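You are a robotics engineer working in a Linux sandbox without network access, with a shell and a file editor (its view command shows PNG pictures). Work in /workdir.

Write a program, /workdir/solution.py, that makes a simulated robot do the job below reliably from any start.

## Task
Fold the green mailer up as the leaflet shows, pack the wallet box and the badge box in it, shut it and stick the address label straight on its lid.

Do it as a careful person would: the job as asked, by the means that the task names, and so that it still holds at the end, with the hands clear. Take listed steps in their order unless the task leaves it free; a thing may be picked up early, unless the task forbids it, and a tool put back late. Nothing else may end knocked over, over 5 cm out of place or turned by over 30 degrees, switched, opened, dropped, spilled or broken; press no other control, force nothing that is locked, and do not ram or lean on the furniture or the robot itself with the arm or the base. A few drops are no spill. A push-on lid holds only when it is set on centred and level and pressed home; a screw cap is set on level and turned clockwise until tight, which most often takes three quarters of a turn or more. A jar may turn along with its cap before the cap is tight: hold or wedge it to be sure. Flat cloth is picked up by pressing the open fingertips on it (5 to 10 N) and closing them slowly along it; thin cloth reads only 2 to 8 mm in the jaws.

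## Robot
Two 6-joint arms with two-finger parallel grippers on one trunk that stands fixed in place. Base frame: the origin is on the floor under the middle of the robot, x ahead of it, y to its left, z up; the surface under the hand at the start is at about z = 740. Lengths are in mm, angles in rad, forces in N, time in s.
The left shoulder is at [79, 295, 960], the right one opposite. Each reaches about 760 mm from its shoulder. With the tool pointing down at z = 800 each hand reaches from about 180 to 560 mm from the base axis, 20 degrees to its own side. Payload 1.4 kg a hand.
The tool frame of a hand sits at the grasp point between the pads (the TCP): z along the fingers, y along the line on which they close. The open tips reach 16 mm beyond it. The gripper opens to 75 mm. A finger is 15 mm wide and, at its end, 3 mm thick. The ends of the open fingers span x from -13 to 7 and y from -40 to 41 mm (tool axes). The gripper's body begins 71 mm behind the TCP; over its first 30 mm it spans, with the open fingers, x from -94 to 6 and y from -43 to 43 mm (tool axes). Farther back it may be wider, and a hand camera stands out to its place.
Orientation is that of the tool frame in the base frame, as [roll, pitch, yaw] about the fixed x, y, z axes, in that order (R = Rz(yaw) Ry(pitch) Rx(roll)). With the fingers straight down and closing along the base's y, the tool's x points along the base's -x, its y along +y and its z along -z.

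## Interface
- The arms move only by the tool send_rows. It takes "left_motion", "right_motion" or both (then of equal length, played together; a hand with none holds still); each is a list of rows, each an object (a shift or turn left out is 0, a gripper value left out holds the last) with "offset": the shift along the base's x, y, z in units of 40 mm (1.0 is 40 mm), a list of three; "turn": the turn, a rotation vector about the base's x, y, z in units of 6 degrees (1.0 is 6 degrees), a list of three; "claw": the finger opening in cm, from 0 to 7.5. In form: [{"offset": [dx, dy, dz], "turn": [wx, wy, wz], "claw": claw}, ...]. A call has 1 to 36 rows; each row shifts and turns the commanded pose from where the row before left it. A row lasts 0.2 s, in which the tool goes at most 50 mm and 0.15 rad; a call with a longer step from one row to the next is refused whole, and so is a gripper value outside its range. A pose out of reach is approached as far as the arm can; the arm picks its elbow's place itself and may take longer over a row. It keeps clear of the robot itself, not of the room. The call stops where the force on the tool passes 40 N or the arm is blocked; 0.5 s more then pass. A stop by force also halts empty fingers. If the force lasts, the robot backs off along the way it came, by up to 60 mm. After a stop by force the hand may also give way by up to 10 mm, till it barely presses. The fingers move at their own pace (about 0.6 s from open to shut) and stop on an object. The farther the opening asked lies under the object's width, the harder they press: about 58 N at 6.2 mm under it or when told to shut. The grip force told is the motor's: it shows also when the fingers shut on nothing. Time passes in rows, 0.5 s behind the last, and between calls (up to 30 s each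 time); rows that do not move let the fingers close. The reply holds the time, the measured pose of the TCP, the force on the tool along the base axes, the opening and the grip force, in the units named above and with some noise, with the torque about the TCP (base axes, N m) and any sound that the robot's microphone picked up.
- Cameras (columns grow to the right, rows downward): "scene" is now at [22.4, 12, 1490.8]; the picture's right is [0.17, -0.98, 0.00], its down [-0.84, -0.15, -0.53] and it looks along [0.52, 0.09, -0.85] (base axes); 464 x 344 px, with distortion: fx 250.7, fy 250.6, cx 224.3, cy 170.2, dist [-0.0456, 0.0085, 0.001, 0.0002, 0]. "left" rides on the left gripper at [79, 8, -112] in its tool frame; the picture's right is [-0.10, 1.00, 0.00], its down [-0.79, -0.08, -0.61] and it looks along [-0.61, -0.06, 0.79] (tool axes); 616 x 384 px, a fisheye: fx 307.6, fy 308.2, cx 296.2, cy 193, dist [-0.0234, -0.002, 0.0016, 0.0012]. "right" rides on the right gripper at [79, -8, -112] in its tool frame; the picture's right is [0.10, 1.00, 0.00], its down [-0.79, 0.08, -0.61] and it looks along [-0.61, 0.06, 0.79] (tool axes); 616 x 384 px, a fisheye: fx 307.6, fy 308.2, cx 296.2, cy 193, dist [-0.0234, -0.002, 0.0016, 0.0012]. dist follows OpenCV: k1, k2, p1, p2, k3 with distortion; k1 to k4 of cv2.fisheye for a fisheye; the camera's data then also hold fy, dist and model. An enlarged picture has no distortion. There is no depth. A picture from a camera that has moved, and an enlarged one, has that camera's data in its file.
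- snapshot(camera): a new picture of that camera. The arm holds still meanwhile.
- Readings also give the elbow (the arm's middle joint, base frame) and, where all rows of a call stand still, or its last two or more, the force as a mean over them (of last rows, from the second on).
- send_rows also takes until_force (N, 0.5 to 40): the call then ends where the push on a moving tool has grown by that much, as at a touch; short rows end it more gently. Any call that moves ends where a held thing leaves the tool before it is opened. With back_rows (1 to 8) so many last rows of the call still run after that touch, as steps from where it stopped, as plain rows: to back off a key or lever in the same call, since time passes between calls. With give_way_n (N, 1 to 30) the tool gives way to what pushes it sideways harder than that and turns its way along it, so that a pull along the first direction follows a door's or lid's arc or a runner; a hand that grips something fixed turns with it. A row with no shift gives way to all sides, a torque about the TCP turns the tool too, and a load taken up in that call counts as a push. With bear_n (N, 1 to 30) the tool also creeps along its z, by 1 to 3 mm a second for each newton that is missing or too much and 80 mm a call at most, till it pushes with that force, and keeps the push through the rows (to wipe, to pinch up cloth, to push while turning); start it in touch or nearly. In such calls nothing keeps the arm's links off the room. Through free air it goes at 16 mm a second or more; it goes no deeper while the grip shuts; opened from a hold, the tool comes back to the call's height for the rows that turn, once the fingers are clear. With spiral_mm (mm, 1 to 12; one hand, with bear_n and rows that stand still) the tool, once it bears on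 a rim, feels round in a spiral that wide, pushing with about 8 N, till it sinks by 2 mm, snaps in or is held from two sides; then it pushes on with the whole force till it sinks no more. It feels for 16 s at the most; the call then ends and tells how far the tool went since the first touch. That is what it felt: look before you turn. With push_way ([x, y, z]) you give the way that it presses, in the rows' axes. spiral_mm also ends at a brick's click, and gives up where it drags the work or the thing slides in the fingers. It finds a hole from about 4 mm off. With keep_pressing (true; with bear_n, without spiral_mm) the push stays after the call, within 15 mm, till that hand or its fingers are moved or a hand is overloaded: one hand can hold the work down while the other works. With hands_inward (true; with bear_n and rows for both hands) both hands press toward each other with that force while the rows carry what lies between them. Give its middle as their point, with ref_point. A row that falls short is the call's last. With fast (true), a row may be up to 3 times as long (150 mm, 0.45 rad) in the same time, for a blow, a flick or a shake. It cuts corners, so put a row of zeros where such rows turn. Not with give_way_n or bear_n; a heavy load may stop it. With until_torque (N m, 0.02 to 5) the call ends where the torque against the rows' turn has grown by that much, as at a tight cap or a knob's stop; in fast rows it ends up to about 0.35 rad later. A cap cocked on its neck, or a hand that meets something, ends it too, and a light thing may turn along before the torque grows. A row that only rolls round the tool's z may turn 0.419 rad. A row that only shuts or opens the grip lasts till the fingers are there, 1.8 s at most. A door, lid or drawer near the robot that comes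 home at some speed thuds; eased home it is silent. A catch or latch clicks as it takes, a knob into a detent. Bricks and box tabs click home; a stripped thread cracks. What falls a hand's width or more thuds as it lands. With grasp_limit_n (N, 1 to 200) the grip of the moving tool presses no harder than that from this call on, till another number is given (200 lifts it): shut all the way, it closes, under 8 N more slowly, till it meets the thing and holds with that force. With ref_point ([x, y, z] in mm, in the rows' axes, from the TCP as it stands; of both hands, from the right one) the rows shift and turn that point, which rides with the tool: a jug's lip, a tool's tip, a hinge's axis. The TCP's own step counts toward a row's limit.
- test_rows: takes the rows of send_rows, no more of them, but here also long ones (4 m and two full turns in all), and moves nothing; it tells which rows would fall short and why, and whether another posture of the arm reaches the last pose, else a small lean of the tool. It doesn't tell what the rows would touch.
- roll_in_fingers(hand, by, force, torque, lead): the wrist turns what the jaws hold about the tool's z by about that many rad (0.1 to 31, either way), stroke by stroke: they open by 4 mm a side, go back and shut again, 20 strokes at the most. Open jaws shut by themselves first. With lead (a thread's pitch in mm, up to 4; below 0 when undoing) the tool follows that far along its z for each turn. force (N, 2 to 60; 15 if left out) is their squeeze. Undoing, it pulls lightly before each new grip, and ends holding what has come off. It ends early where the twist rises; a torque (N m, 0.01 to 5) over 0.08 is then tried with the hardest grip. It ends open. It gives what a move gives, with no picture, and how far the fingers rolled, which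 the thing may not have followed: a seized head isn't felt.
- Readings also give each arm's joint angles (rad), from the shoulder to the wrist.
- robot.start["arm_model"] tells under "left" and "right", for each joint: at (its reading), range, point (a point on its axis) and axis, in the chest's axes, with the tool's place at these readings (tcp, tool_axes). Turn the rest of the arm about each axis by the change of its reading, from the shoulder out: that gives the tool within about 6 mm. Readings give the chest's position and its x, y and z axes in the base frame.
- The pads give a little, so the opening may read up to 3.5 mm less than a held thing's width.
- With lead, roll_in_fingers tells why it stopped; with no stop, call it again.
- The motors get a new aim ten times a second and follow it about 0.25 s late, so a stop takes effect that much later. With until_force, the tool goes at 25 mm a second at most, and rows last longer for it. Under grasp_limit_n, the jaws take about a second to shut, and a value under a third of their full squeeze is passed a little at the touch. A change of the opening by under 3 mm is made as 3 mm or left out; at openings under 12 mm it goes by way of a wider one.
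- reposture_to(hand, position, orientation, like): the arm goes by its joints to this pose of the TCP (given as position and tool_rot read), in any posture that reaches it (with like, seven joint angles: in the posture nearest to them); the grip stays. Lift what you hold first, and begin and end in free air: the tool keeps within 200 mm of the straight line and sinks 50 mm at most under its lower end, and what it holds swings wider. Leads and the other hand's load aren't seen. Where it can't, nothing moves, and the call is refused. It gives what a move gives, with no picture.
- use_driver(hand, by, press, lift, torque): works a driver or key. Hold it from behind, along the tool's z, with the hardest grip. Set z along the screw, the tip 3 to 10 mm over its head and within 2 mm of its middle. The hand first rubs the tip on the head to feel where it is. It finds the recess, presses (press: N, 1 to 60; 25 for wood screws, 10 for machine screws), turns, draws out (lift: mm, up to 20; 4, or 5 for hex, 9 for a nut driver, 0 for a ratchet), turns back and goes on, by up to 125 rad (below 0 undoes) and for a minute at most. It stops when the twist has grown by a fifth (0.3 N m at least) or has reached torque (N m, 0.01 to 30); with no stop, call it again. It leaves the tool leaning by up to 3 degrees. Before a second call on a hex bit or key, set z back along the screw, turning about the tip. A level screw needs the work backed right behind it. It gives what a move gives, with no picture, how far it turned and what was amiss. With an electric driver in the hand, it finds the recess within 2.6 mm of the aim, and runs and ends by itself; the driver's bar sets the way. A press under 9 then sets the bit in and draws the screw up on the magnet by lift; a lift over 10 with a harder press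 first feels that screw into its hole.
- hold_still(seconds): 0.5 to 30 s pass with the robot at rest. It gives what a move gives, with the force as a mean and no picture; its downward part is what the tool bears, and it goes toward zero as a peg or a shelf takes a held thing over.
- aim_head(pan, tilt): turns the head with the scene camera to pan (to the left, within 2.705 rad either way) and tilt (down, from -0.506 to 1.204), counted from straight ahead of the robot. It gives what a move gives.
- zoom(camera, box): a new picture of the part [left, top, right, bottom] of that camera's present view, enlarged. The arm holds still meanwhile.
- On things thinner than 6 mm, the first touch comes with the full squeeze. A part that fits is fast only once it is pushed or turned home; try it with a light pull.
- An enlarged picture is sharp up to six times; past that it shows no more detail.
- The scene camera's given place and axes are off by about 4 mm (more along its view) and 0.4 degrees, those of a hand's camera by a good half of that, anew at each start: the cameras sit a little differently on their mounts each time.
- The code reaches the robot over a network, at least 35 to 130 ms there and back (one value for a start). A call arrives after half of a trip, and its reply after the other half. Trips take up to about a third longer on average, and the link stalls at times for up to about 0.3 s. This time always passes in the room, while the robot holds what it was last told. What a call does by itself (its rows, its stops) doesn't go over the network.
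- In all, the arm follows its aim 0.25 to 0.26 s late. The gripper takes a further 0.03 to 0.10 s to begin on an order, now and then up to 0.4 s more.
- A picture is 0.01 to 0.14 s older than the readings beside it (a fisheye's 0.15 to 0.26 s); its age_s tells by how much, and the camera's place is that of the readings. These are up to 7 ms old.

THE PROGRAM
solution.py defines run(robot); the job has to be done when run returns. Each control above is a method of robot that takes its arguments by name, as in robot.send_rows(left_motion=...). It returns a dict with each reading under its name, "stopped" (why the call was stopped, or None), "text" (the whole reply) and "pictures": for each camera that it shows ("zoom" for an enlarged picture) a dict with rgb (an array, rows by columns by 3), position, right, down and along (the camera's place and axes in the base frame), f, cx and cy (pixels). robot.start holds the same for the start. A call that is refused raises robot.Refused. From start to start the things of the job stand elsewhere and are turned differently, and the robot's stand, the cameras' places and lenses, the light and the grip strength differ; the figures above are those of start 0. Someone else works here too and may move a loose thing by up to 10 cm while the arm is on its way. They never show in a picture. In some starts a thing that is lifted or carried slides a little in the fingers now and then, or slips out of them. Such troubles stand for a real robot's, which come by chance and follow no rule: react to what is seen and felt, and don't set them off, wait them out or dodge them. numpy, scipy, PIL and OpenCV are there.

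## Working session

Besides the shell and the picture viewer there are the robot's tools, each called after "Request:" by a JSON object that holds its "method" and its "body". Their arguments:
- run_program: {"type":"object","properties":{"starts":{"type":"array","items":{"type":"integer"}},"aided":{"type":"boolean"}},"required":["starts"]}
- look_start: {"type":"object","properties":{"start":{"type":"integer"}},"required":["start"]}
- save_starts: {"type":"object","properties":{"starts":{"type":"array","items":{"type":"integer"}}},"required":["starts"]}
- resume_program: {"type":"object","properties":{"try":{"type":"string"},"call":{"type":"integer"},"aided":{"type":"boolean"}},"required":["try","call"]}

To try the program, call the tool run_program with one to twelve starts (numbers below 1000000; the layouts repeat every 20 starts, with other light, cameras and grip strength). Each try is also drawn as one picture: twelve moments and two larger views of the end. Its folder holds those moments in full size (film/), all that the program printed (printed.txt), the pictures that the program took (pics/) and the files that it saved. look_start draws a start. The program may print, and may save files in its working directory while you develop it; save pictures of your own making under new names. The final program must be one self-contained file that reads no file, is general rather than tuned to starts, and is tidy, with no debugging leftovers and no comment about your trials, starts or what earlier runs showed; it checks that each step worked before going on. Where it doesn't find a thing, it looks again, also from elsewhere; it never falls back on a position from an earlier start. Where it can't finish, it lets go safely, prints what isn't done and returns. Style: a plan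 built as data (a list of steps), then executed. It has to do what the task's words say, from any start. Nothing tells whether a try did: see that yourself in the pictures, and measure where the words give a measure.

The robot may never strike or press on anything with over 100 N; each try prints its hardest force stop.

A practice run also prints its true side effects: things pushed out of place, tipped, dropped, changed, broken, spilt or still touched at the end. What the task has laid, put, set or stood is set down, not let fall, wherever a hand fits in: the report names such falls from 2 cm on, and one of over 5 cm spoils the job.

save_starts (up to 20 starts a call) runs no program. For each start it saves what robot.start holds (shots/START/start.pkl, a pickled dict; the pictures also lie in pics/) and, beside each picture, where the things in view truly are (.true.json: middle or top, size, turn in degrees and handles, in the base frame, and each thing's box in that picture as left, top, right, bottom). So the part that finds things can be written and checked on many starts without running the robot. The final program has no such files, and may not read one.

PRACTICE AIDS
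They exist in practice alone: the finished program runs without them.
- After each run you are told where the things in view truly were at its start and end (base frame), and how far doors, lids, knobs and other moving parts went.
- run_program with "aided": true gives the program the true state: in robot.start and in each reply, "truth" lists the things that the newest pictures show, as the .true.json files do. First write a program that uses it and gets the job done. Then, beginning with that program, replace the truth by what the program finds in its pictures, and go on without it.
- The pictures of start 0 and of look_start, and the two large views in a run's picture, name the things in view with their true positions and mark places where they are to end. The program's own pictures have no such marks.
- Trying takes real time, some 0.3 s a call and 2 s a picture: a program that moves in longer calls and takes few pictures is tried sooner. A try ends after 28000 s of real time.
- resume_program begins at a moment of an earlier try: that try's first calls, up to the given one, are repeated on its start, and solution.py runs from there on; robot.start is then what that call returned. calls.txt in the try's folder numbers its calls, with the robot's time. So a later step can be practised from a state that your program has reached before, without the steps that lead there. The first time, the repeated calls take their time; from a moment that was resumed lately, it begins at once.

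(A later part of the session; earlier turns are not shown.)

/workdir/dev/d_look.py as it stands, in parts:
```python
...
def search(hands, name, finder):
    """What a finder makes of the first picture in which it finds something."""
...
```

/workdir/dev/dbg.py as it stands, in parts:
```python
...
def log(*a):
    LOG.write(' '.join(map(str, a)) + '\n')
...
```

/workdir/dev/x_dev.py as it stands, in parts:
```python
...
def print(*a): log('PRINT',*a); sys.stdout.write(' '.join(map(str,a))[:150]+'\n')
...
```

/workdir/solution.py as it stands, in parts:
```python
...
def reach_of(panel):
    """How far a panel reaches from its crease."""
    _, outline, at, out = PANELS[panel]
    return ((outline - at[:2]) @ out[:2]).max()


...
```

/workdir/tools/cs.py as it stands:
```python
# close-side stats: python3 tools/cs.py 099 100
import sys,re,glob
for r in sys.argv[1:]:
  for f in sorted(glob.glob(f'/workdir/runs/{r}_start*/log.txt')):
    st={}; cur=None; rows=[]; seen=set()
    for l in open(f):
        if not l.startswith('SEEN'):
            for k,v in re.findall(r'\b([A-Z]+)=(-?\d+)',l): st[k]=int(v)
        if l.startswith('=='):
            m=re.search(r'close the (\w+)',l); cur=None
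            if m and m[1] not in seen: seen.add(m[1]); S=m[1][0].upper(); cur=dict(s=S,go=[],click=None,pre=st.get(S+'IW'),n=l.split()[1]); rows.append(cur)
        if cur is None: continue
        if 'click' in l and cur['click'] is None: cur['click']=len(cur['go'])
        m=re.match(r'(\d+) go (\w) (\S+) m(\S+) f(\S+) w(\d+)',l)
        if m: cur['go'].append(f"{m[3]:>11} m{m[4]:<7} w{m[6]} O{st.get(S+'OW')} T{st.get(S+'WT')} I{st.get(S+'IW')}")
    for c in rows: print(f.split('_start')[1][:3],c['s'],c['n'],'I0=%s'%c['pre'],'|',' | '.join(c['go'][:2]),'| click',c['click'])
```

```bash
cd /workdir && cat tools/cr.py; python3 tools/cr.py 113 inner | head -70; python3 tools/cs.py 110 111 112 113 | head -120
```

```text
import re,sys,glob
for f in sorted(glob.glob(f'/workdir/runs/{sys.argv[1]}_start*/log.txt')):
    st={}; cur=None; out=''
    for l in open(f):
        for k,v in re.findall(r' ([A-Z]+)=(-?\d+)',l) if l[0].isdigit() else []: st[k]=int(v)
        if l.startswith('=='):
            if cur: print(f[-11:-8],cur[0],out,'=>',st.get(cur[0]))
            m=re.search(r'crease the (.*?) t\d',l); out=''
            cur=m and sys.argv[2] in m[1] and {'front wall':('FW',),'left wing':('LLW',),'left inner wall':('LIW','LWT'),'right inner wall':('RIW','RWT')}[m[1]]
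        elif cur and l[0].isdigit():
            w=l.split(); wd=next(x for x in w if re.fullmatch(r'w-?\d+',x))[1:]
            if w[1]=='catch': out+=(w[2] if not out else '')+' '+wd
            if w[1]=='roll_' and int(wd)<70: out+=f" R{wd}({'+'.join(str(st.get(k)) for k in cur)})"
700 LIW l 66 66 R63(12+10) 44 62 57 R52(32+0) => 14
700 RIW r 43 56 55 R55(22+0) 65 62 R53(39+0) => 18
701 LIW l 45 64 64 R63(12+11) 62 62 R59(25+6) => 10
701 RIW r 44 60 59 R58(14+8) 60 57 R54(29+0) => 12
702 LIW l 46 64 63 R60(13+10) 54 51 R51(29+0) => 10
702 RIW r 44 59 59 R59(15+7) 59 58 R55(35+0) => 16
703 LIW l 46 63 63 R60(13+10) 60 60 R60(23+9) => 8
704 LIW l 61 60 R59(13+7) 62 60 R59(22+8) => 7
704 RIW r 44 60 60 R56(20+1) 57 56 R52(35+1) => 16
705 LIW l 45 63 63 R55(21+0) 59 60 R53(35+0) => 15
705 RIW r 44 56 56 R56(21+1) 66 66 R62(30+10) => 13
709 LIW l 45 66 66 R62(11+11) 61 60 R57(26+5) => 12
709 RIW r 44 59 59 R59(15+6) 55 56 R53(30+0) => 10
710 LIW l 45 63 63 R59(15+8) 59 59 R56(31+2) => 13
710 RIW r 58 56 R51(20+0) 56 55 R54(33+0) => 14
711 LIW l 62 62 R59(14+8) 45 62 62 R58(22+7) => 8
711 LIW l 62 62 R60(22+8) 57 55 R54(35+0) => 16
711 RIW r 43 59 59 R58(15+7) 62 61 R57(35+1) => 15
712 LIW l 62 62 R61(11+11) 59 59 R59(22+8) => 7
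712 LIW l 61 59 R58(26+4) 63 62 R57(33+4) => 15
712 RIW r 62 62 R59(20+3) 56 56 R55(33+0) => 12
715 LIW l 44 60 60 R60(13+8) 60 60 R57(25+4) => 9
715 RIW r 45 60 60 R60(14+8) 52 51 R46(0+0) 57 58 R54(31+0) => 14
719 LIW l 67 66 R63(12+11) 62 62 R56(27+2) => 12
719 RIW r 45 44 57 54 R54(22+0) 60 56 R52(38+0) => 18
400 L 328 I0=13 |  -71,-13,52 m3,3,4   w56 O92 T53 I31 |  -75,-14,27 m2,4,6   w42 O88 T87 I40 | click 2
400 R 386 I0=17 |   67,-16,49 m0,6,7   w56 O87 T60 I35 |   76,-14,28 m-3,4,5  w42 O88 T98 I29 | click 2
401 L 317 I0=16 |  -69,-15,53 m1,5,3   w56 O87 T51 I41 |  -75,-15,27 m2,5,5   w40 O90 T97 I31 | click 2
401 R 358 I0=16 |  | click None
403 L 371 I0=12 |  -71,-10,54 m3,0,2   w56 O92 T56 I29 |  -74,-13,31 m1,3,1   w40 O89 T92 I36 | click 4
403 R 438 I0=23 |    67,-3,54 m0,3,2   w56 O88 T32 I57 |    77,-6,24 m-4,6,9  w43 O88 T98 I41 | click 2
404 L 346 I0=14 |  -71,-11,54 m3,1,2   w56 O89 T57 I31 |  -76,-13,28 m3,3,5   w42 O88 T95 I38 | click 2
404 R 392 I0=19 |   68,-15,51 m-1,5,5  w56 O87 T54 I40 |   74,-16,23 m-1,6,10 w47 O88 T98 I33 | click 2
405 L 338 I0=19 |  -71,-13,52 m3,3,4   w56 O86 T54 I41 |  -74,-13,27 m1,3,5   w41 O90 T99 I30 | click 2
405 R 397 I0=29 |   70,-15,49 m-3,5,7  w56 O87 T10 I91 |   75,-16,30 m-2,6,3  w40 O84 T10 I120 | click None
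407 L 377 I0=15 |  -69,-14,54 m1,4,2   w56 O89 T56 I33 |  -74,-17,31 m1,7,2   w41 O88 T97 I31 | click 3
407 R 433 I0=14 |     71,0,54 m-3,0,2  w56 O90 T53 I28 |    78,-2,27 m-5,2,6  w41 O88 T98 I29 | click 3
408 L 276 I0=14 |  -68,-13,53 m1,3,3   w56 O90 T55 I33 |  -75,-14,27 m2,4,6   w43 O88 T97 I33 | click 3
408 R 351 I0=34 |   81,-10,37 m-14,10,19 w57 O53 T3 I43 |   88,-13,22 m-16,13,10 w44 O36 T-3 I48 | click None
409 L 373 I0=16 |   -73,-9,56 m5,-1,0  w56 O93 T46 I33 |  -74,-16,28 m1,6,5   w40 O89 T89 I37 | click 3
409 R 429 I0=17 |   68,-17,48 m0,7,8   w56 O84 T67 I36 |   75,-14,35 m-2,4,-2 w40 O89 T98 I27 | click 2
412 L 310 I0=17 |  -71,-13,56 m3,3,0   w56 O90 T52 I33 |  -75,-16,30 m2,6,3   w40 O89 T98 I30 | click 3
412 R 363 I0=26 |    66,-1,51 m1,1,5   w56 O89 T20 I74 |    75,-3,28 m-3,3,5  w39 O86 T84 I48 | click 2
415 L 327 I0=23 |  -67,-13,53 m-1,3,3  w56 O87 T30 I68 |  -73,-11,26 m0,1,7   w46 O88 T97 I53 | click 2
415 R 385 I0=33 |   82,-15,39 m-15,5,17 w56 O52 T3 I39 |   88,-12,28 m-15,2,5 w43 O38 T0 I42 | click None
417 L 294 I0=17 |  -72,-10,53 m4,0,3   w56 O89 T55 I35 |  -75,-11,28 m2,1,5   w43 O90 T94 I33 | click 2
417 R 344 I0=26 |    70,-1,50 m-2,1,6  w56 O87 T19 I78 |    77,-2,29 m-5,2,4  w41 O86 T76 I62 | click 2
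419 L 324 I0=17 |  -73,-12,57 m6,2,-1  w55 O93 T48 I33 |  -77,-14,29 m4,4,4   w43 O89 T98 I29 | click 2
419 R 396 I0=18 |   68,-16,46 m0,6,10  w56 O86 T64 I38 |   75,-18,30 m-3,8,3  w41 O90 T98 I28 | click 2
500 L 313 I0=15 |   -69,-2,54 m1,2,2   w55 O90 T56 I31 |   -75,-1,33 m2,1,0   w40 O90 T98 I26 | click 3
500 R 388 I0=19 |    68,-7,49 m-1,7,7  w56 O85 T57 I40 |    77,-3,29 m-4,3,4  w40 O88 T98 I30 | click 2
501 L 304 I0=14 |  -71,-10,53 m3,0,3   w57 O90 T54 I34 |  -77,-11,29 m5,1,4   w41 O90 T83 I44 | click 3
501 R 346 I0=14 |   65,-16,45 m2,6,11  w56 O88 T69 I30 |   74,-17,30 m-1,7,3  w41 O90 T99 I26 | click 2
502 L 414 I0=20 |   -72,-8,54 m4,-2,2  w56 O91 T44 I41 |  -78,-11,29 m5,1,4   w40 O89 T92 I38 | click 3
502 R 460 I0=18 |    67,-3,53 m1,3,3   w56 O89 T54 I35 |    75,-5,29 m-2,5,4  w44 O90 T99 I28 | click 3
504 L 417 I0=9 |  -76,-11,51 m9,1,5   w56 O93 T57 I22 |  -75,-12,35 m2,2,-2  w41 O89 T73 I18 | click None
504 R 503 I0=18 |   70,-13,45 m-3,3,11 w56 O88 T65 I36 |   75,-14,27 m-2,4,6  w42 O89 T98 I28 | click 2
505 L 362 I0=20 |   -70,-8,54 m3,-2,2  w56 O92 T44 I41 |  -73,-12,26 m0,2,7   w41 O88 T94 I34 | click 2
505 R 405 I0=19 |   68,-13,48 m-1,3,8  w56 O88 T55 I39 |   74,-15,27 m-1,5,6  w41 O87 T92 I36 | click 2
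506 L 335 I0=15 |  -69,-12,53 m2,2,4   w56 O90 T56 I32 |  -76,-13,29 m3,3,4   w40 O89 T98 I34 | click 2
506 R 375 I0=17 |     67,9,53 m0,1,4   w57 O88 T46 I44 |    75,12,28 m-3,-2,5 w40 O89 T98 I30 | click 2
510 L 257 I0=20 |  -67,-11,56 m0,1,1   w56 O89 T41 I47 |  -74,-15,28 m1,5,5   w40 O85 T82 I47 | click 2
510 R 324 I0=11 |    69,-3,49 m-2,3,7  w56 O89 T63 I29 |    77,-3,30 m-5,3,3  w40 O88 T98 I29 | click 2
511 L 308 I0=14 |  -74,-10,52 m7,0,4   w57 O93 T53 I29 |  -74,-14,27 m2,4,6   w42 O89 T89 I38 | click 3
511 R 356 I0=10 |   71,-11,51 m-3,1,5  w56 O89 T64 I21 |   77,-12,28 m-4,2,5  w40 O89 T98 I27 | click 3
513 L 378 I0=19 |   -72,-9,55 m5,-1,1  w56 O91 T42 I40 |  -78,-12,28 m5,2,5   w40 O87 T90 I39 | click 4
513 R 431 I0=21 |   68,-16,51 m0,6,5   w56 O86 T49 I46 |   78,-15,31 m-5,5,2  w40 O88 T98 I31 | click 2
514 L 345 I0=15 |  -72,-14,53 m4,4,3   w56 O94 T50 I31 |  -75,-15,30 m2,5,2   w40 O89 T93 I36 | click 3
514 R 389 I0=14 |   68,-13,52 m-1,3,4  w56 O89 T62 I28 |   75,-16,28 m-2,6,5  w41 O90 T99 I27 | click 3
516 L 279 I0=17 |    -71,0,54 m3,0,2   w56 O94 T44 I36 |   -75,-3,29 m3,3,4   w40 O89 T93 I37 | click 3
516 R 322 I0=12 |   69,-15,49 m-1,5,7  w56 O86 T73 I26 |   72,-14,29 m1,4,3   w40 O90 T99 I26 | click 2
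518 L 339 I0=21 |  -70,-10,57 m2,0,-1  w56 O91 T40 I44 |  -76,-13,25 m3,3,8   w46 O88 T98 I38 | click 2
518 R 381 I0=19 |   71,-11,49 m-4,1,7  w56 O87 T60 I39 |   75,-13,32 m-2,3,1  w40 O88 T98 I31 | click 2
602 L 350 I0=15 |  -75,-10,58 m7,0,-1  w55 O91 T45 I32 |  -78,-13,28 m5,3,5   w40 O88 T96 I32 | click 3
602 R 391 I0=18 |     72,2,56 m-5,-2,0 w56 O90 T52 I32 |    76,-2,31 m-3,2,2  w40 O88 T98 I30 | click 3
603 L 342 I0=9 |   -71,-6,54 m3,-4,2  w56 O92 T58 I23 |  -75,-12,38 m2,2,-5  w40 O90 T70 I22 | click 3
603 R 390 I0=15 |     70,6,49 m-2,4,7  w56 O87 T61 I30 |     78,6,27 m-5,4,6  w39 O90 T99 I27 | click 3
604 L 359 I0=19 |  -72,-10,54 m4,0,2   w56 O91 T50 I37 |  -77,-12,29 m4,2,3   w40 O90 T98 I30 | click 3
604 R 418 I0=15 |     69,7,57 m-1,3,0  w56 O89 T54 I30 |     75,4,29 m-2,6,4  w40 O88 T98 I29 | click 2
605 L 332 I0=14 |  -71,-11,53 m4,1,4   w56 O89 T61 I29 |  -75,-13,28 m2,3,5   w43 O88 T97 I34 | click 2
605 R 372 I0=18 |   69,-14,49 m-2,4,7  w56 O87 T58 I37 |   75,-15,29 m-2,5,4  w40 O88 T98 I30 | click 3
606 L 300 I0=6 |  -71,-10,53 m3,0,3   w55 O90 T66 I20 |  -75,-12,30 m2,2,3   w40 O90 T99 I25 | click 3
606 R 349 I0=16 |   70,-13,50 m-2,3,6  w56 O87 T59 I33 |   77,-13,27 m-4,3,6  w40 O90 T98 I27 | click 3
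607 L 301 I0=14 |    -73,1,54 m6,-1,2  w56 O94 T50 I29 |   -75,-3,30 m2,3,3   w40 O89 T98 I30 | click 3
607 R 358 I0=14 |     69,0,54 m-2,0,2  w55 O89 T58 I27 |    77,-1,29 m-4,1,3  w40 O88 T98 I29 | click 2
608 L 304 I0=13 |   -73,-9,54 m5,-1,2  w56 O93 T50 I27 |  -75,-13,28 m2,3,5   w40 O89 T93 I35 | click 3
608 R 352 I0=14 |    70,-2,50 m-2,2,6  w56 O89 T61 I27 |    75,-3,28 m-2,3,5  w40 O89 T98 I27 | click 3
610 L 267 I0=12 |  -69,-13,52 m2,3,4   w56 O89 T59 I31 |  -75,-14,31 m2,4,1   w40 O89 T98 I33 | click 2
610 R 319 I0=15 |    69,-2,52 m-2,2,5  w56 O90 T57 I30 |    72,-1,27 m0,1,6   w41 O88 T98 I31 | click 2
611 L 284 I0=14 |   -73,-9,52 m6,-1,4  w56 O94 T52 I31 |  -75,-13,26 m3,3,7   w43 O89 T98 I29 | click 3
611 R 329 I0=16 |    69,-2,50 m-2,2,6  w56 O87 T58 I33 |    75,-2,27 m-3,2,5  w41 O89 T98 I29 | click 2
612 L 350 I0=23 |  -68,-16,52 m0,6,4   w56 O86 T17 I82 |  -75,-14,29 m2,4,4   w40 O84 T18 I113 | click None
615 L 325 I0=18 |  -74,-12,54 m6,2,2   w56 O92 T47 I34 |  -77,-13,25 m4,3,8   w43 O88 T96 I33 | click 3
615 R 380 I0=23 |   68,-13,50 m0,3,6   w56 O87 T46 I53 |   74,-15,30 m-1,5,3  w40 O88 T98 I34 | click 2
700 L 342 I0=14 |    -72,0,51 m4,0,5   w55 O91 T53 I33 |   -75,-2,29 m2,2,4   w40 O89 T88 I39 | click 3
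700 R 408 I0=18 |   68,-15,46 m0,5,10  w56 O86 T63 I38 |   75,-14,30 m-2,4,3  w41 O88 T98 I29 | click 2
701 L 293 I0=10 |   -72,-2,53 m4,2,3   w56 O95 T60 I22 |   -75,-6,31 m2,6,2   w40 O89 T95 I36 | click 3
701 R 372 I0=12 |   71,-16,45 m-3,6,11 w56 O84 T74 I27 |   76,-11,30 m-3,1,3  w39 O90 T98 I26 | click 3
702 L 361 I0=10 |  -75,-12,52 m8,2,4   w56 O91 T57 I25 |  -78,-15,25 m5,5,7   w41 O89 T97 I29 | click 3
702 R 405 I0=16 |   69,-13,53 m-2,3,3  w56 O87 T59 I32 |   76,-15,31 m-3,5,1  w40 O89 T98 I28 | click 2
703 L 340 I0=8 |    -69,3,54 m1,-3,2  w56 O94 T58 I24 |   -73,-1,33 m0,1,0   w41 O89 T75 I52 | click None
704 L 457 I0=7 |    -72,0,53 m4,0,3   w56 O94 T57 I20 |   -75,-5,25 m2,5,7   w41 O89 T98 I28 | click 3
704 R 502 I0=16 |   66,-15,48 m1,5,8   w56 O88 T61 I33 |   74,-17,26 m-1,7,6  w42 O88 T98 I29 | click 3
705 L 349 I0=15 |   -70,-9,55 m2,-1,1  w56 O92 T52 I32 |  -73,-14,31 m0,4,2   w42 O90 T87 I40 | click 2
705 R 391 I0=13 |   68,-15,46 m-1,5,10 w56 O87 T70 I29 |   74,-16,30 m-1,6,3  w40 O90 T99 I26 | click 2
709 L 390 I0=12 |  -67,-16,52 m0,6,4   w56 O88 T62 I28 |  -78,-16,25 m5,6,8   w41 O89 T97 I31 | click 2
709 R 450 I0=10 |   69,-13,48 m-1,3,8  w56 O87 T71 I27 |   75,-13,31 m-2,3,2  w40 O88 T98 I29 | click 2
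710 L 283 I0=13 |   -68,-9,52 m1,-1,4  w56 O92 T56 I29 |  -75,-14,28 m2,4,4   w41 O89 T98 I29 | click 2
710 R 334 I0=14 |    69,-1,52 m-1,1,4  w56 O90 T57 I29 |    76,-3,28 m-4,3,4  w41 O88 T98 I29 | click 2
711 L 327 I0=16 |  -68,-12,51 m1,2,5   w56 O88 T59 I36 |  -75,-14,27 m2,4,6   w43 O90 T96 I30 | click 2
711 R 369 I0=15 |    70,-3,50 m-3,3,6  w56 O88 T61 I30 |    76,-2,28 m-4,2,4  w41 O88 T98 I29 | click 3
712 L 288 I0=15 |  -68,-12,50 m1,2,6   w56 O88 T60 I35 |  -74,-14,30 m1,4,3   w41 O89 T93 I35 | click 3
712 R 336 I0=12 |   70,-14,50 m-2,4,6  w56 O88 T65 I30 |   76,-15,32 m-3,5,1  w41 O89 T98 I28 | click 2
715 L 299 I0=9 |   -71,-9,54 m4,-1,2  w56 O92 T58 I24 |   -76,-9,39 m3,-1,-6 w42 O90 T69 I22 | click None
715 R 403 I0=14 |   71,-10,51 m-4,0,5  w56 O87 T65 I28 |   74,-14,29 m-1,4,4  w40 O88 T98 I29 | click 2
719 L 350 I0=12 |  -72,-10,55 m4,0,1   w55 O94 T53 I26 |  -77,-13,30 m4,3,3   w40 O89 T98 I27 | click 3
719 R 417 I0=18 |    104,4,57 m-37,-14,-1 w58 O90 T9 I20 |    97,-8,19 m0,0,0   w38 O55 T9 I20 | click None
```

```bash
cd /workdir && cat dev/dbg.py dev/x_dev.py | head -190; grep -n -A12 'crease the left inner' runs/113_start703/log.txt | cut -c1-220 | head -40
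```

```text
# ---------------------------------------------------------------- development only
import sys, pickle, time, traceback
np.set_printoptions(precision=1, suppress=True, linewidth=200)
LOG = open('log.txt', 'w', buffering=1)
def log(*a):
    LOG.write(' '.join(map(str, a)) + '\n')
class Spy:
    def __init__(s, robot, calls=0):
        s._r = robot; s.start = robot.start; s.Refused = robot.Refused; s.calls = calls; s.truth = {}; s.last = {}
        s.eat(robot.start)
    def eat(s, r):
        for t in r.get('truth') or []: s.truth[t['name'].replace('green mailer ', '')] = dict(t, call=s.calls)
        s.last = r
    def __getattr__(s, name):
        f = getattr(s._r, name)
        def g(**kw):
            r = f(**kw); s.calls += 1; s.eat(r)
            extra = [l for l in r['text'].split('\n') if any(w in l for w in ('sound', 'heard', 'click', 'reach', 'stopped', 'thud', 'left the'))]
            if extra: log('   !', s.calls, extra)
            return r
        return g
    def angles(s):
        short = lambda n: ''.join(w[0] for w in n.split()).upper() if n != 'left outer wall' or True else n
        out = ' '.join(f"{short(n)}={t['now']:.1f}" for n, t in sorted(s.truth.items()) if 'now' in t and t['call'] == s.calls and abs(t['now']) > 0.3)
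        m = s.truth.get('green mailer')
        return out + (f" M={m['centre']} {m['yaw']} t{m['tilt']}" if m else '')
def state(rig, side, tag='', frame=None):
    a = rig.arms[side]; F = np.eye(4) if frame is None else inv(frame); R = F[:3, :3]
    log(f'[{rig.robot.calls}]', tag, side[0], 'tip', carry(F, a.tip()), 'miss', R @ a.miss(), 'push', R @ a.push(), f'w{a.width:.0f}', rig.robot.angles())
import types
_m = types.ModuleType('sol'); sys.modules['sol'] = _m
def _register():
    for k, v in list(globals().items()):
        if isinstance(v, type) and v.__module__ in (__name__, 'sol', 'builtins') and k not in ('Spy',) and not k.startswith('_'):
            try: v.__module__ = 'sol'; setattr(_m, k, v)
            except TypeError: pass
def save(name, **things):
    _register()
    rig = things['rig']; robot = rig.robot; rig.robot = None
    pickle.dump(dict(things, calls=robot.calls), open(name + '.pkl', 'wb')); rig.robot = robot
def restore(robot, path):
    _register()
    d = pickle.load(open('/workdir/runs/' + path + '.pkl', 'rb'))
    d['rig'].robot = Spy(robot, d['calls'])
    return d
def keep(view, name):
    cv2.imwrite(name + '.png', view.rgb[:, :, ::-1])
    pickle.dump({k: v for k, v in view.__dict__.items()}, open(name + '.view', 'wb'))

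FINE=[False]
_move=Rig.move
def _logged(rig,paths,step=30.0,slips=0,**o):
    o['slips']=slips
    fr=sys._getframe(1); tag=fr.f_code.co_name
    n=len(next(iter(paths.values())))
    groups=[{s:p[i:i+1] for s,p in paths.items()} for i in range(n)] if FINE[0] and tag not in('travel','press','let_go') else [paths]
    for g in groups:
        try: _move(rig,g,step,**o)
        finally:
            for s in g:
                if tag not in('travel','let_go','press') or np.linalg.norm(rig.arms[s].miss())>9: brief(rig,s,tag)
Rig.move=_logged
_last=['']
def brief(rig,side,tag):
    a=rig.arms[side]; F=inv(HANDS[0].mailer.place) if HANDS else np.eye(4); R=F[:3,:3]; I=lambda v:','.join(str(int(round(x))) for x in v)
    now=set(re.sub(r'\.\d','',rig.robot.angles()).replace(', ',',').replace('] ',']').split()); d=' '.join(sorted(now-set(_last[0]))); _last[0]=now
    log(rig.robot.calls,tag[:5],side[0],I(carry(F,a.tip())),'m'+I(R@a.miss()),'f'+I(R@a.push()),f'w{a.width:.0f}',d)
import re
HANDS=[]
_need=Hands.need
def need(h,score,what):
    if type(h) is Hands: log('  need',what,round(float(score),2))
    _need(h,score,what)
Hands.need=need
TN={n:n for n in PANELS}|{'flap':'tuck flap','left wing':'left lid wing','right wing':'right lid wing'}
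short=lambda n:''.join(w[0] for w in n.split()).upper()
PICS=[]
_best=Fit.best
def best(f,shifts):
    r=_best(f,shifts); PICS.append((f.view,r[0],r[1])); return r
Fit.best=best
def seen(h,tag,c0,m=None):
    R=h.rig.robot; t=R.truth
    tr={n:t[TN[n]]['now'] for n in PANELS if 'now' in t.get(TN[n],{}) and t[TN[n]]['call']>c0}
    m=t.get('green mailer',{})
    old=getattr(h,'_ang',{}); h._ang=dict(h.mailer.angles)
    log(tag,' '.join(f"{short(n)}={a:.0f}"+(f"({tr[n]:.0f})" if n in tr and abs(tr[n]-a)>3 else '' if n in tr else '?') for n,a in h.mailer.angles.items() if abs(a-old.get(n,0))>3 or abs(tr.get(n,a)-a)>10),h.mailer.place[:2,3].round(),round(yaw_of(h.mailer.place)),m.get('centre'),m.get('yaw'),'fit',','.join(f'{p[1]*1000:.0f}' for p in PICS))
    if PICS:
        v=PICS[-1][0]; v.mailer=(h.mailer.place,h.mailer.angles); keep(v,f'{R.calls:03d}{tag}')
    PICS.clear()
def wrap_look(f,tag):
    def g(h,*a):
        c0=h.rig.robot.calls
        try: f(h,*a)
        finally: seen(h,tag,c0)
    return g
look=wrap_look(look,'SEEN'); look_at_lid=wrap_look(look_at_lid,'LID')
def off(h,name,place,per=180):
    t=h.rig.robot.truth.get(name)
    log('AT',name,place[:2,3].round(),round(yaw_of(place)),t and (place[:2,3]-t['centre'][:2]).round(),t and round(wrap(yaw_of(place)-t['yaw'],per),1),t and t['tilt'])
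_fb=find_box
def find_box(h,n): _fb(h,n); off(h,n,h.things[n].frame)
_fl=find_label
def find_label(h): _fl(h); off(h,'address label',h.label,360)
_co=come_over
def come_over(h,n,tool,claw):
    if type(h) is not Hands: return _co(h,n,tool,claw)
    c=h.rig.robot.calls; _l=h.rig.look
    def lk(cam): v=_l(cam); keep(v,f'{c:03d}over'); return v
    h.rig.look=lk
    try: d=_co(h,n,tool,claw)
    finally: del h.rig.look
    log('  over',gap(h.things[n].frame,d@h.things[n].frame)*[1,1,1,57,57,57]); return d
_match=match
def match(view,votes,corners,guess):
    r=_match(view,votes,corners,guess); fr=sys._getframe(1)
    if fr.f_code.co_name=='aim_label':
        L=fr.f_locals; R=L['rig'].robot; t=R.truth.get('address label'); M=R.truth.get('green mailer'); keep(view,f'{R.calls:03d}aim')
        log('  AIM',R.calls,L['view'].camera,'fit',round(L['misfit'],3),'share',round(r[1],2),'seen',carry(inv(L['mailer'].place),r[0][:3,3]),round(wrap(yaw_of(r[0])-yaw_of(L['mailer'].place),180),1),
            'true',*((carry(inv(flat(*M['centre'][:2],M['yaw'])),t['centre']),round(wrap(t['yaw']-M['yaw'],180),1),t['tilt'],R.calls-t['call'],'M',M['centre'],M['yaw'],L['mailer'].place[:2,3],round(yaw_of(L['mailer'].place),1)) if t and M else ()))
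    return r
_drag=drag
def drag(h,goal):
    if type(h) is Hands: log('  DRAG to',goal[:2,3].round(),round(yaw_of(goal)))
    _drag(h,goal)
_attempt=attempt
STOP=[None]; PLAN=[]
def attempt(h,step):
    R=h.rig.robot
    if STOP[0] and STOP[0] in step.what: raise Trouble('STOP')
    if h.mailer is not None: HANDS[:]=[h]; h.left_groups=len(PLAN); save(f'{R.calls:03d}',rig=h.rig,hands=h)
    log('==',R.calls,step.what,f"t{R.last.get('clock',0):.0f} cpu{time.process_time():.0f}")
    ok=_attempt(h,step)
    if step.what.startswith('find'): log('edges',h.near,h.left,'leaflet',h.things['leaflet'].frame[:2,3],round(yaw_of(h.things['leaflet'].frame))); keep(h.rig.scene,'scene')
    if 'pack' in step.what or 'label' in step.what:
        n='address label' if 'label' in step.what else step.act[1]; t=R.truth.get(n); M=R.truth.get('green mailer')
        if t and M: log('  IN',n,carry(inv(flat(*M['centre'][:2],M['yaw'])),t['centre']),wrap(t['yaw']-M['yaw'],180),t['tilt'],t['foot_top_z'])
    return ok
def print(*a): log('PRINT',*a); sys.stdout.write(' '.join(map(str,a))[:150]+'\n')
def go(robot,path=None,stop=None,fine=False,first=None,pre=None):
    STOP[0]=stop; FINE[0]=fine; PLAN[:]=make_plan()
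    h=resume(robot,path) if path else Hands(Rig(Spy(robot)))
    if path: del PLAN[:-h.left_groups]
    while first and first not in PLAN[0][0].what: del PLAN[0][0]
    if pre: pre(h)
    try: execute(h,PLAN); print('DONE')
    except (Trouble,robot.Refused) as t: h.clear(); print('STOPPED',t)
    except Exception as e: log(traceback.format_exc()); print('CRASH',repr(e))
    h.left_groups=len(PLAN); save(f'{h.rig.robot.calls:03d}x',rig=h.rig,hands=h)
    if PLAN: away(h)
def store(h,name): save(name,rig=h.rig,hands=h)
def resume(robot,path):
    d=restore(robot,path); rig=d['rig']
    for s,a in rig.arms.items():
        if not hasattr(a,'wanted'):
            j=a.chain(np.zeros(6))[1]; a.shoulder=np.r_[j[0,:2],j[1,2]]; a.wanted=np.zeros(3); a.claw=a.width
    for s,a in rig.arms.items(): a.shunned=getattr(a,'shunned',[]); a.adrift=getattr(a,'adrift',False); a.posture=list(robot.start[s+'_joint angles'])
    if not hasattr(rig,'head_error'):
        P=inv(rig.scene_error)@rig.scene.pose; rig.scene.told=P; rig.scene.camera='scene'; rig.head_error=inv(P)@rig.scene.pose; rig.pan=0
    h=d.get('hands') or Hands(rig,Mailer(d['blank'])); HANDS[:]=[h]
    h.latched=getattr(h,'latched',set(n for s in SIDES if h.mailer.angles[s+' outer wall']>80 for n in (*closed_side(s),'front wall','back wall'))); h.mailer=h.mailer.folded(dict.fromkeys(h.latched,89)); h.room=AMPLE; h.pinch=getattr(h,'pinch',None); h.stuck=getattr(h,'stuck',None); h.floor=getattr(h,'floor',CARD); h.near=getattr(h,'near',290); h.left=getattr(h,'left',594)
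    h.things={n:Solid(s.name,s.frame,s.outline,s.low,s.high) for n,s in h.things.items()}; h.mailer=Mailer(h.mailer.place,h.mailer.angles)
    return h
def true_things(h):
    t=h.rig.robot.truth
    for n in ('wallet box','badge box','label feeder'):
        if n in t: x=t[n]; h.things[n]=block(n,flat(*x['centre'][:2],x['yaw']),x['size'])
def shot(h,name,side=None,pts=None):
    m=h.mailer; pts=carry(m.place,[(-110,-70,0),(-110,70,90),(110,70,0),(110,-70,90)] if pts is None else pts)
    keep(h.rig.zoom(h.rig.scene,pts),name+'_s'); log('  shot',name,h.rig.robot.angles())
    if side: keep(h.rig.look(side),name+'_h')
def variant():
    import fcntl
    with open('/workdir/dev/variant.txt','r+') as f:
        fcntl.flock(f,fcntl.LOCK_EX); w=f.read().split(); f.seek(0); f.truncate(); f.write(' '.join(w[1:] or w))
    log('VARIANT',w[0]); return w[0]
def away(h):
    h.rig.robot.aim_head(pan=2.5,tilt=-0.4)
247:== 309 crease the left inner wall t0 cpu176
248-  need get under the left inner wall 1.24
249-311 set_d l -179,-24,16 m-1,-1,0 f0,0,-1 w75 
250-312 set_d l -178,-26,6 m-1,1,1 f2,1,-19 w74 LWT=0 M=[373,30,742]-83
251-313 catch l -166,-26,3 m-7,1,3 f0,0,-14 w46 M=[373,31,742]-83
252-314 catch l -174,-26,3 m1,1,2 f1,0,-16 w63 LIW=0 LWT=1
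253-315 catch l -174,-27,2 m1,2,2 f1,0,-16 w63 LIW=1
254-316 roll_ l -171,-25,13 m-1,0,2 f2,0,-16 w60 LIW=13 LWT=10
255-318 roll_ l -180,-24,16 m0,-1,0 f0,0,0 w75 LIW=-1 LWT=1
256-319 set_d l -184,-25,16 m0,0,0 f0,0,0 w75 
257-320 set_d l -182,-28,5 m-1,3,2 f1,1,-18 w74 LWT=0
258-321 catch l -176,-31,3 m-1,6,2 f1,0,-16 w60 LIW=0
259-322 catch l -176,-31,2 m-1,6,2 f1,0,-15 w60 LIW=1 M=[372,30,742]-84
```

```bash
cd /workdir && cat > /tmp/iw.py <<'E'
import re,glob,sys
for run in sys.argv[1:]:
  for f in sorted(glob.glob(f'/workdir/runs/{run}_start*/log.txt')):
    cur=None; st={}
    out=[]
    for l in open(f):
        if l[0].isdigit():
            for k,v in re.findall(r' ([A-Z]+)=(-?\d+)',l): st[k]=int(v)
        if l.startswith('=='):
            m=re.search(r'crease the (left|right) inner',l); cur=m and m[1][0].upper()
        if cur and l.startswith('SEEN'):
            m=re.search(cur+r'IW=(\S+)',l); t=re.search(cur+r'WT=(\S+)',l); o=re.search(cur+r'OW=(\S+)',l)
            out.append(f"{cur} true{st.get(cur+'IW')} seen {m and m[1]} T {t and t[1]} O {o and o[1]}")
    print(f[-11:-8],' | '.join(out))
E
python3 /tmp/iw.py 111 112 113; grep -n "inner wall" dev/b_blank.py
```

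```text
500 L true15 seen 14 T None O None | R true0 seen None T None O None | R true19 seen 21 T None O None
501 L true14 seen 15 T None O None | R true14 seen 18? T None O None
502 L true20 seen 21 T None O None | R true18 seen 19 T None O None
504 L true6 seen 9 T None O None | L true9 seen None T None O None | R true18 seen 15? T None O None
505 L true10 seen 11 T None O None | L true20 seen 18 T None O None | R true19 seen 17 T None O None
506 L true15 seen 16 T None O None | R true17 seen 14(18) T None O None
510 L true20 seen 16(20) T None O None | R true0 seen None T None O None | R true11 seen 12? T None O None
511 L true14 seen 13 T None O None | R true10 seen 17(11) T None O None
513 L true6 seen 11(7) T None O None | L true19 seen 18 T None O None | R true21 seen 20 T None O None
514 L true15 seen 16 T None O None | R true14 seen 14 T None O None
516 L true17 seen 17 T None O None | R true12 seen 15 T None O None
518 L true21 seen 18(22) T None O None | R true19 seen 20 T None O None
602 L true15 seen 17 T None O None | R true18 seen 18 T None O None
603 L true9 seen 12 T None O None | R true15 seen 15 T None O None
604 L true12 seen 13 T None O None | L true19 seen 16(20) T None O None | R true15 seen 14 T None O None
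605 L true14 seen 12 T None O None | R true18 seen 16 T None O None
606 L true6 seen 12(6) T None O None | R true16 seen 15 T None O None
607 L true14 seen 14 T None O None | R true14 seen 21(14) T None O None
608 L true13 seen 15 T None O None | R true14 seen 16 T None O None
609 
610 L true12 seen 13 T None O None | R true15 seen 11(16) T None O None
611 L true14 seen 13 T None O None | R true16 seen 17 T None O None
612 L true14 seen 11(14) T None O None | L true23 seen 15(23) T None O None
615 L true9 seen 8 T None O None | L true18 seen 18 T None O None | R true23 seen 22 T None O None
700 L true14 seen 9(14) T None O None | R true0 seen None T None O None | R true18 seen 19 T None O None
701 L true10 seen 15(10) T None O None | R true0 seen None T None O None | R true0 seen None T None O None | R true12 seen 14 T None O None
702 L true10 seen 10 T None O None | R true16 seen 14 T None O None
703 L true8 seen 12(9) T None O None
704 L true7 seen 10 T None O None | R true16 seen 15 T None O None
705 L true15 seen 16 T None O None | R true13 seen 14 T None O None
709 L true12 seen 14 T None O None | R true10 seen 17? T None O None
710 L true13 seen 12 T None O None | R true14 seen 19(15) T None O None
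711 L true8 seen 12(9) T None O None | L true16 seen 19 T None O None | R true15 seen 17 T None O None
712 L true7 seen 10 T None O None | L true15 seen 17 T None O None | R true12 seen 17(13) T None O None
715 L true9 seen 12 T None O None | R true14 seen 12 T None O None
719 L true12 seen 11 T None O None | R true0 seen None T None O None | R true18 seen 20 T None O None
```

```bash
cd /workdir && python3 -c "
import solution as s
for p in ('left inner wall','front wall','left wing'): print(p, s.reach_of(p))
"; for r in 111 112; do python3 tools/cr.py $r inner; done | awk '{print}' | cut -c1-110 | head -60; python3 tools/cr.py 113 front; python3 tools/cr.py 113 wing
```

```text
left inner wall 56.900000000000006
front wall 58.8
left wing 50.2
500 LIW l 66 66 R60(13+9) 44 59 59 R55(33+0) => 15
500 RIW r 45 59 53 R53(22+0) 66 65 R58(39+3) => 19
501 LIW l 66 66 R63(12+10) 46 56 57 R53(33+1) => 14
501 RIW r 44 62 62 R62(12+11) 56 56 R55(32+0) => 14
502 LIW l 46 60 57 R53(22+0) 59 57 R54(41+0) => 20
502 RIW r 44 55 52 R52(21+0) 56 56 R53(38+-1) => 18
504 LIW l 44 63 64 R63(11+12) 62 62 R61(18+14) => 6
504 LIW l 66 66 R63(19+9) 62 62 R60(25+12) => 9
504 RIW r 44 56 56 R54(21+0) 61 61 R58(38+4) => 18
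505 LIW l 62 63 R59(15+6) 63 63 R50(10+0) => 10
505 LIW l 61 57 R53(30+0) 58 56 R53(41+0) => 20
505 RIW r 44 57 56 R55(21+0) 67 66 R57(38+4) => 19
506 LIW l 46 58 55 R55(22+0) 66 66 R59(31+11) => 15
506 RIW r 44 60 60 R60(15+7) 62 56 R52(37+0) => 17
510 LIW l 44 58 59 R56(21+1) 59 58 R52(41+0) => 20
510 RIW r 44 60 60 R59(15+7) 52 51 R44(1+-1) 54 62 R53(32+-2) => 11
511 LIW l 66 66 R62(12+10) 44 59 59 R54(32+0) => 14
511 RIW r 44 45 62 62 R61(12+10) 60 60 R58(24+8) => 10
513 LIW l 65 62 R62(11+11) 62 62 R61(19+14) => 6
513 LIW l 59 59 R58(24+5) 59 55 R54(39+0) => 19
513 RIW r 47 59 59 R53(23+0) 56 55 R54(42+0) => 21
514 LIW l 44 62 62 R59(15+6) 56 56 R54(34+0) => 15
514 RIW r 44 45 60 60 R59(16+7) 62 62 R58(30+7) => 14
516 LIW l 59 57 R52(21+0) 60 60 R55(35+2) => 17
516 RIW r 44 46 62 59 R58(17+7) 66 63 R60(26+13) => 12
518 LIW l 65 65 R64(11+11) 60 60 R43(10+0) 55 55 R54(43+0) => 21
518 RIW r 44 57 55 R55(22+0) 66 66 R57(34+8) => 19
602 LIW l 46 65 65 R64(11+11) 62 59 R52(34+1) => 15
602 RIW r 44 60 59 R59(16+7) 58 58 R54(37+0) => 18
603 LIW l 65 65 R64(11+11) 62 62 R59(24+9) => 9
603 RIW r 45 62 62 R59(13+9) 57 57 R56(32+1) => 15
604 LIW l 45 64 64 R63(11+11) 62 63 R58(24+9) => 12
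604 LIW l 63 63 R60(29+5) 55 55 R53(40+0) => 19
604 RIW r 44 60 60 R59(15+7) 58 57 R56(33+2) => 15
605 LIW l 45 63 63 R60(13+9) 59 59 R55(32+2) => 14
605 RIW r 45 62 60 R59(16+7) 60 60 R56(37+1) => 18
606 LIW l 45 65 65 R62(12+11) 62 62 R61(18+14) => 6
606 RIW r 45 46 58 58 R58(16+6) 58 59 R52(36+0) => 16
607 LIW l 52 62 R62(10+10) 59 59 R54(32+0) => 14
607 RIW r 63 63 R63(11+11) 44 58 57 R54(32+1) => 14
608 LIW l 44 60 60 R60(14+8) 59 59 R55(30+1) => 13
608 RIW r 46 65 62 R62(12+12) 63 63 R55(31+0) => 14
610 LIW l 59 59 R56(19+2) 62 62 R43(12+1) 53 54 R51(32+-3) => 12
610 RIW r 44 62 62 R61(12+11) 56 56 R52(34+0) => 15
611 LIW l 44 59 60 R58(16+6) 60 60 R56(35+0) => 14
611 RIW r 43 60 60 R59(15+7) 59 58 R55(36+0) => 16
612 LIW l 44 65 65 R61(12+11) 60 62 R43(9+1) 53 59 R50(33+-3) => 14
612 LIW l 58 57 R56(33+2) 58 57 R52(45+0) => 23
615 LIW l 63 63 R59(14+8) 60 60 R60(23+9) => 9
615 LIW l 66 66 R63(23+8) 61 61 R57(37+5) => 18
615 RIW r 44 52 48 R44(1+0) 44 51 51 R47(34+0) 57 58 R53(46+0) => 23
700 FW l 46 49 63 61 R56(22) 66 62 R55(55) => 29
701 FW l 48 66 65 R60(23) 57 57 R54(55) => 29
702 FW l 47 68 67 R64(22) 63 62 R55(50) => 26
703 FW l 46 61 62 R58(21) 59 59 R55(53) => 28
704 FW r 45 51 59 R55(21) 61 => 7
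704 FW l 63 63 R60(29) 57 57 R47(8) 59 59 R55(54) => 29
705 FW l 48 65 65 R52(4) 63 63 R45(13) 56 69 R55(54) => 28
709 FW l 47 52 66 R49(None) 57 56 R56(46) => 23
710 FW l 47 46 63 63 R55(22) 58 57 R46(4) 61 54 R46(6) => 6
710 FW l 58 57 R57(28) 63 62 R54(55) => 29
711 FW l 46 46 63 63 R62(24) 64 63 R57(59) => 32
712 FW r 47 49 58 58 R57(22) 61 60 R55(55) => 29
715 FW r 48 70 64 R46(1) 59 59 R56(46) => 23
719 FW l 47 46 58 58 R56(23) 61 56 R53(56) => 30
700 LLW l 38 47 46 R45(21) R69(5) 49 49 R44(50) R69(26) => 26
701 LLW l 38 50 49 R45(22) R68(5) 59 54 R46(50) R68(26) => 26
702 LLW l 38 50 48 R48(22) R68(7) 64 60 R44(53) R68(28) => 28
703 LLW l 37 50 49 R45(22) R69(5) 53 48 R47(50) R68(26) => 26
704 LLW r 38 59 60 R56(25) R69(8) 47 48 R46(51) R69(27) => 27
705 LLW l 37 51 48 R47(22) R68(6) 55 49 R45(51) R68(27) => 27
709 LLW l 38 57 57 R53(24) R69(7) 58 55 R47(51) R68(27) => 27
710 LLW l 38 57 57 R54(24) R69(8) 54 53 R46(50) R68(26) => 26
711 LLW l 38 57 57 R52(24) R68(7) 56 56 R46(50) R68(26) => 26
712 LLW l 39 52 52 R49(23) R68(7) 60 60 R47(45) R68(23) => 23
715 LLW l 39 59 58 R54(24) R69(8) 50 50 R46(49) R69(25) => 25
719 LLW l 38 50 50 R49(23) R69(7) 64 57 R46(52) R69(27) => 27
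```

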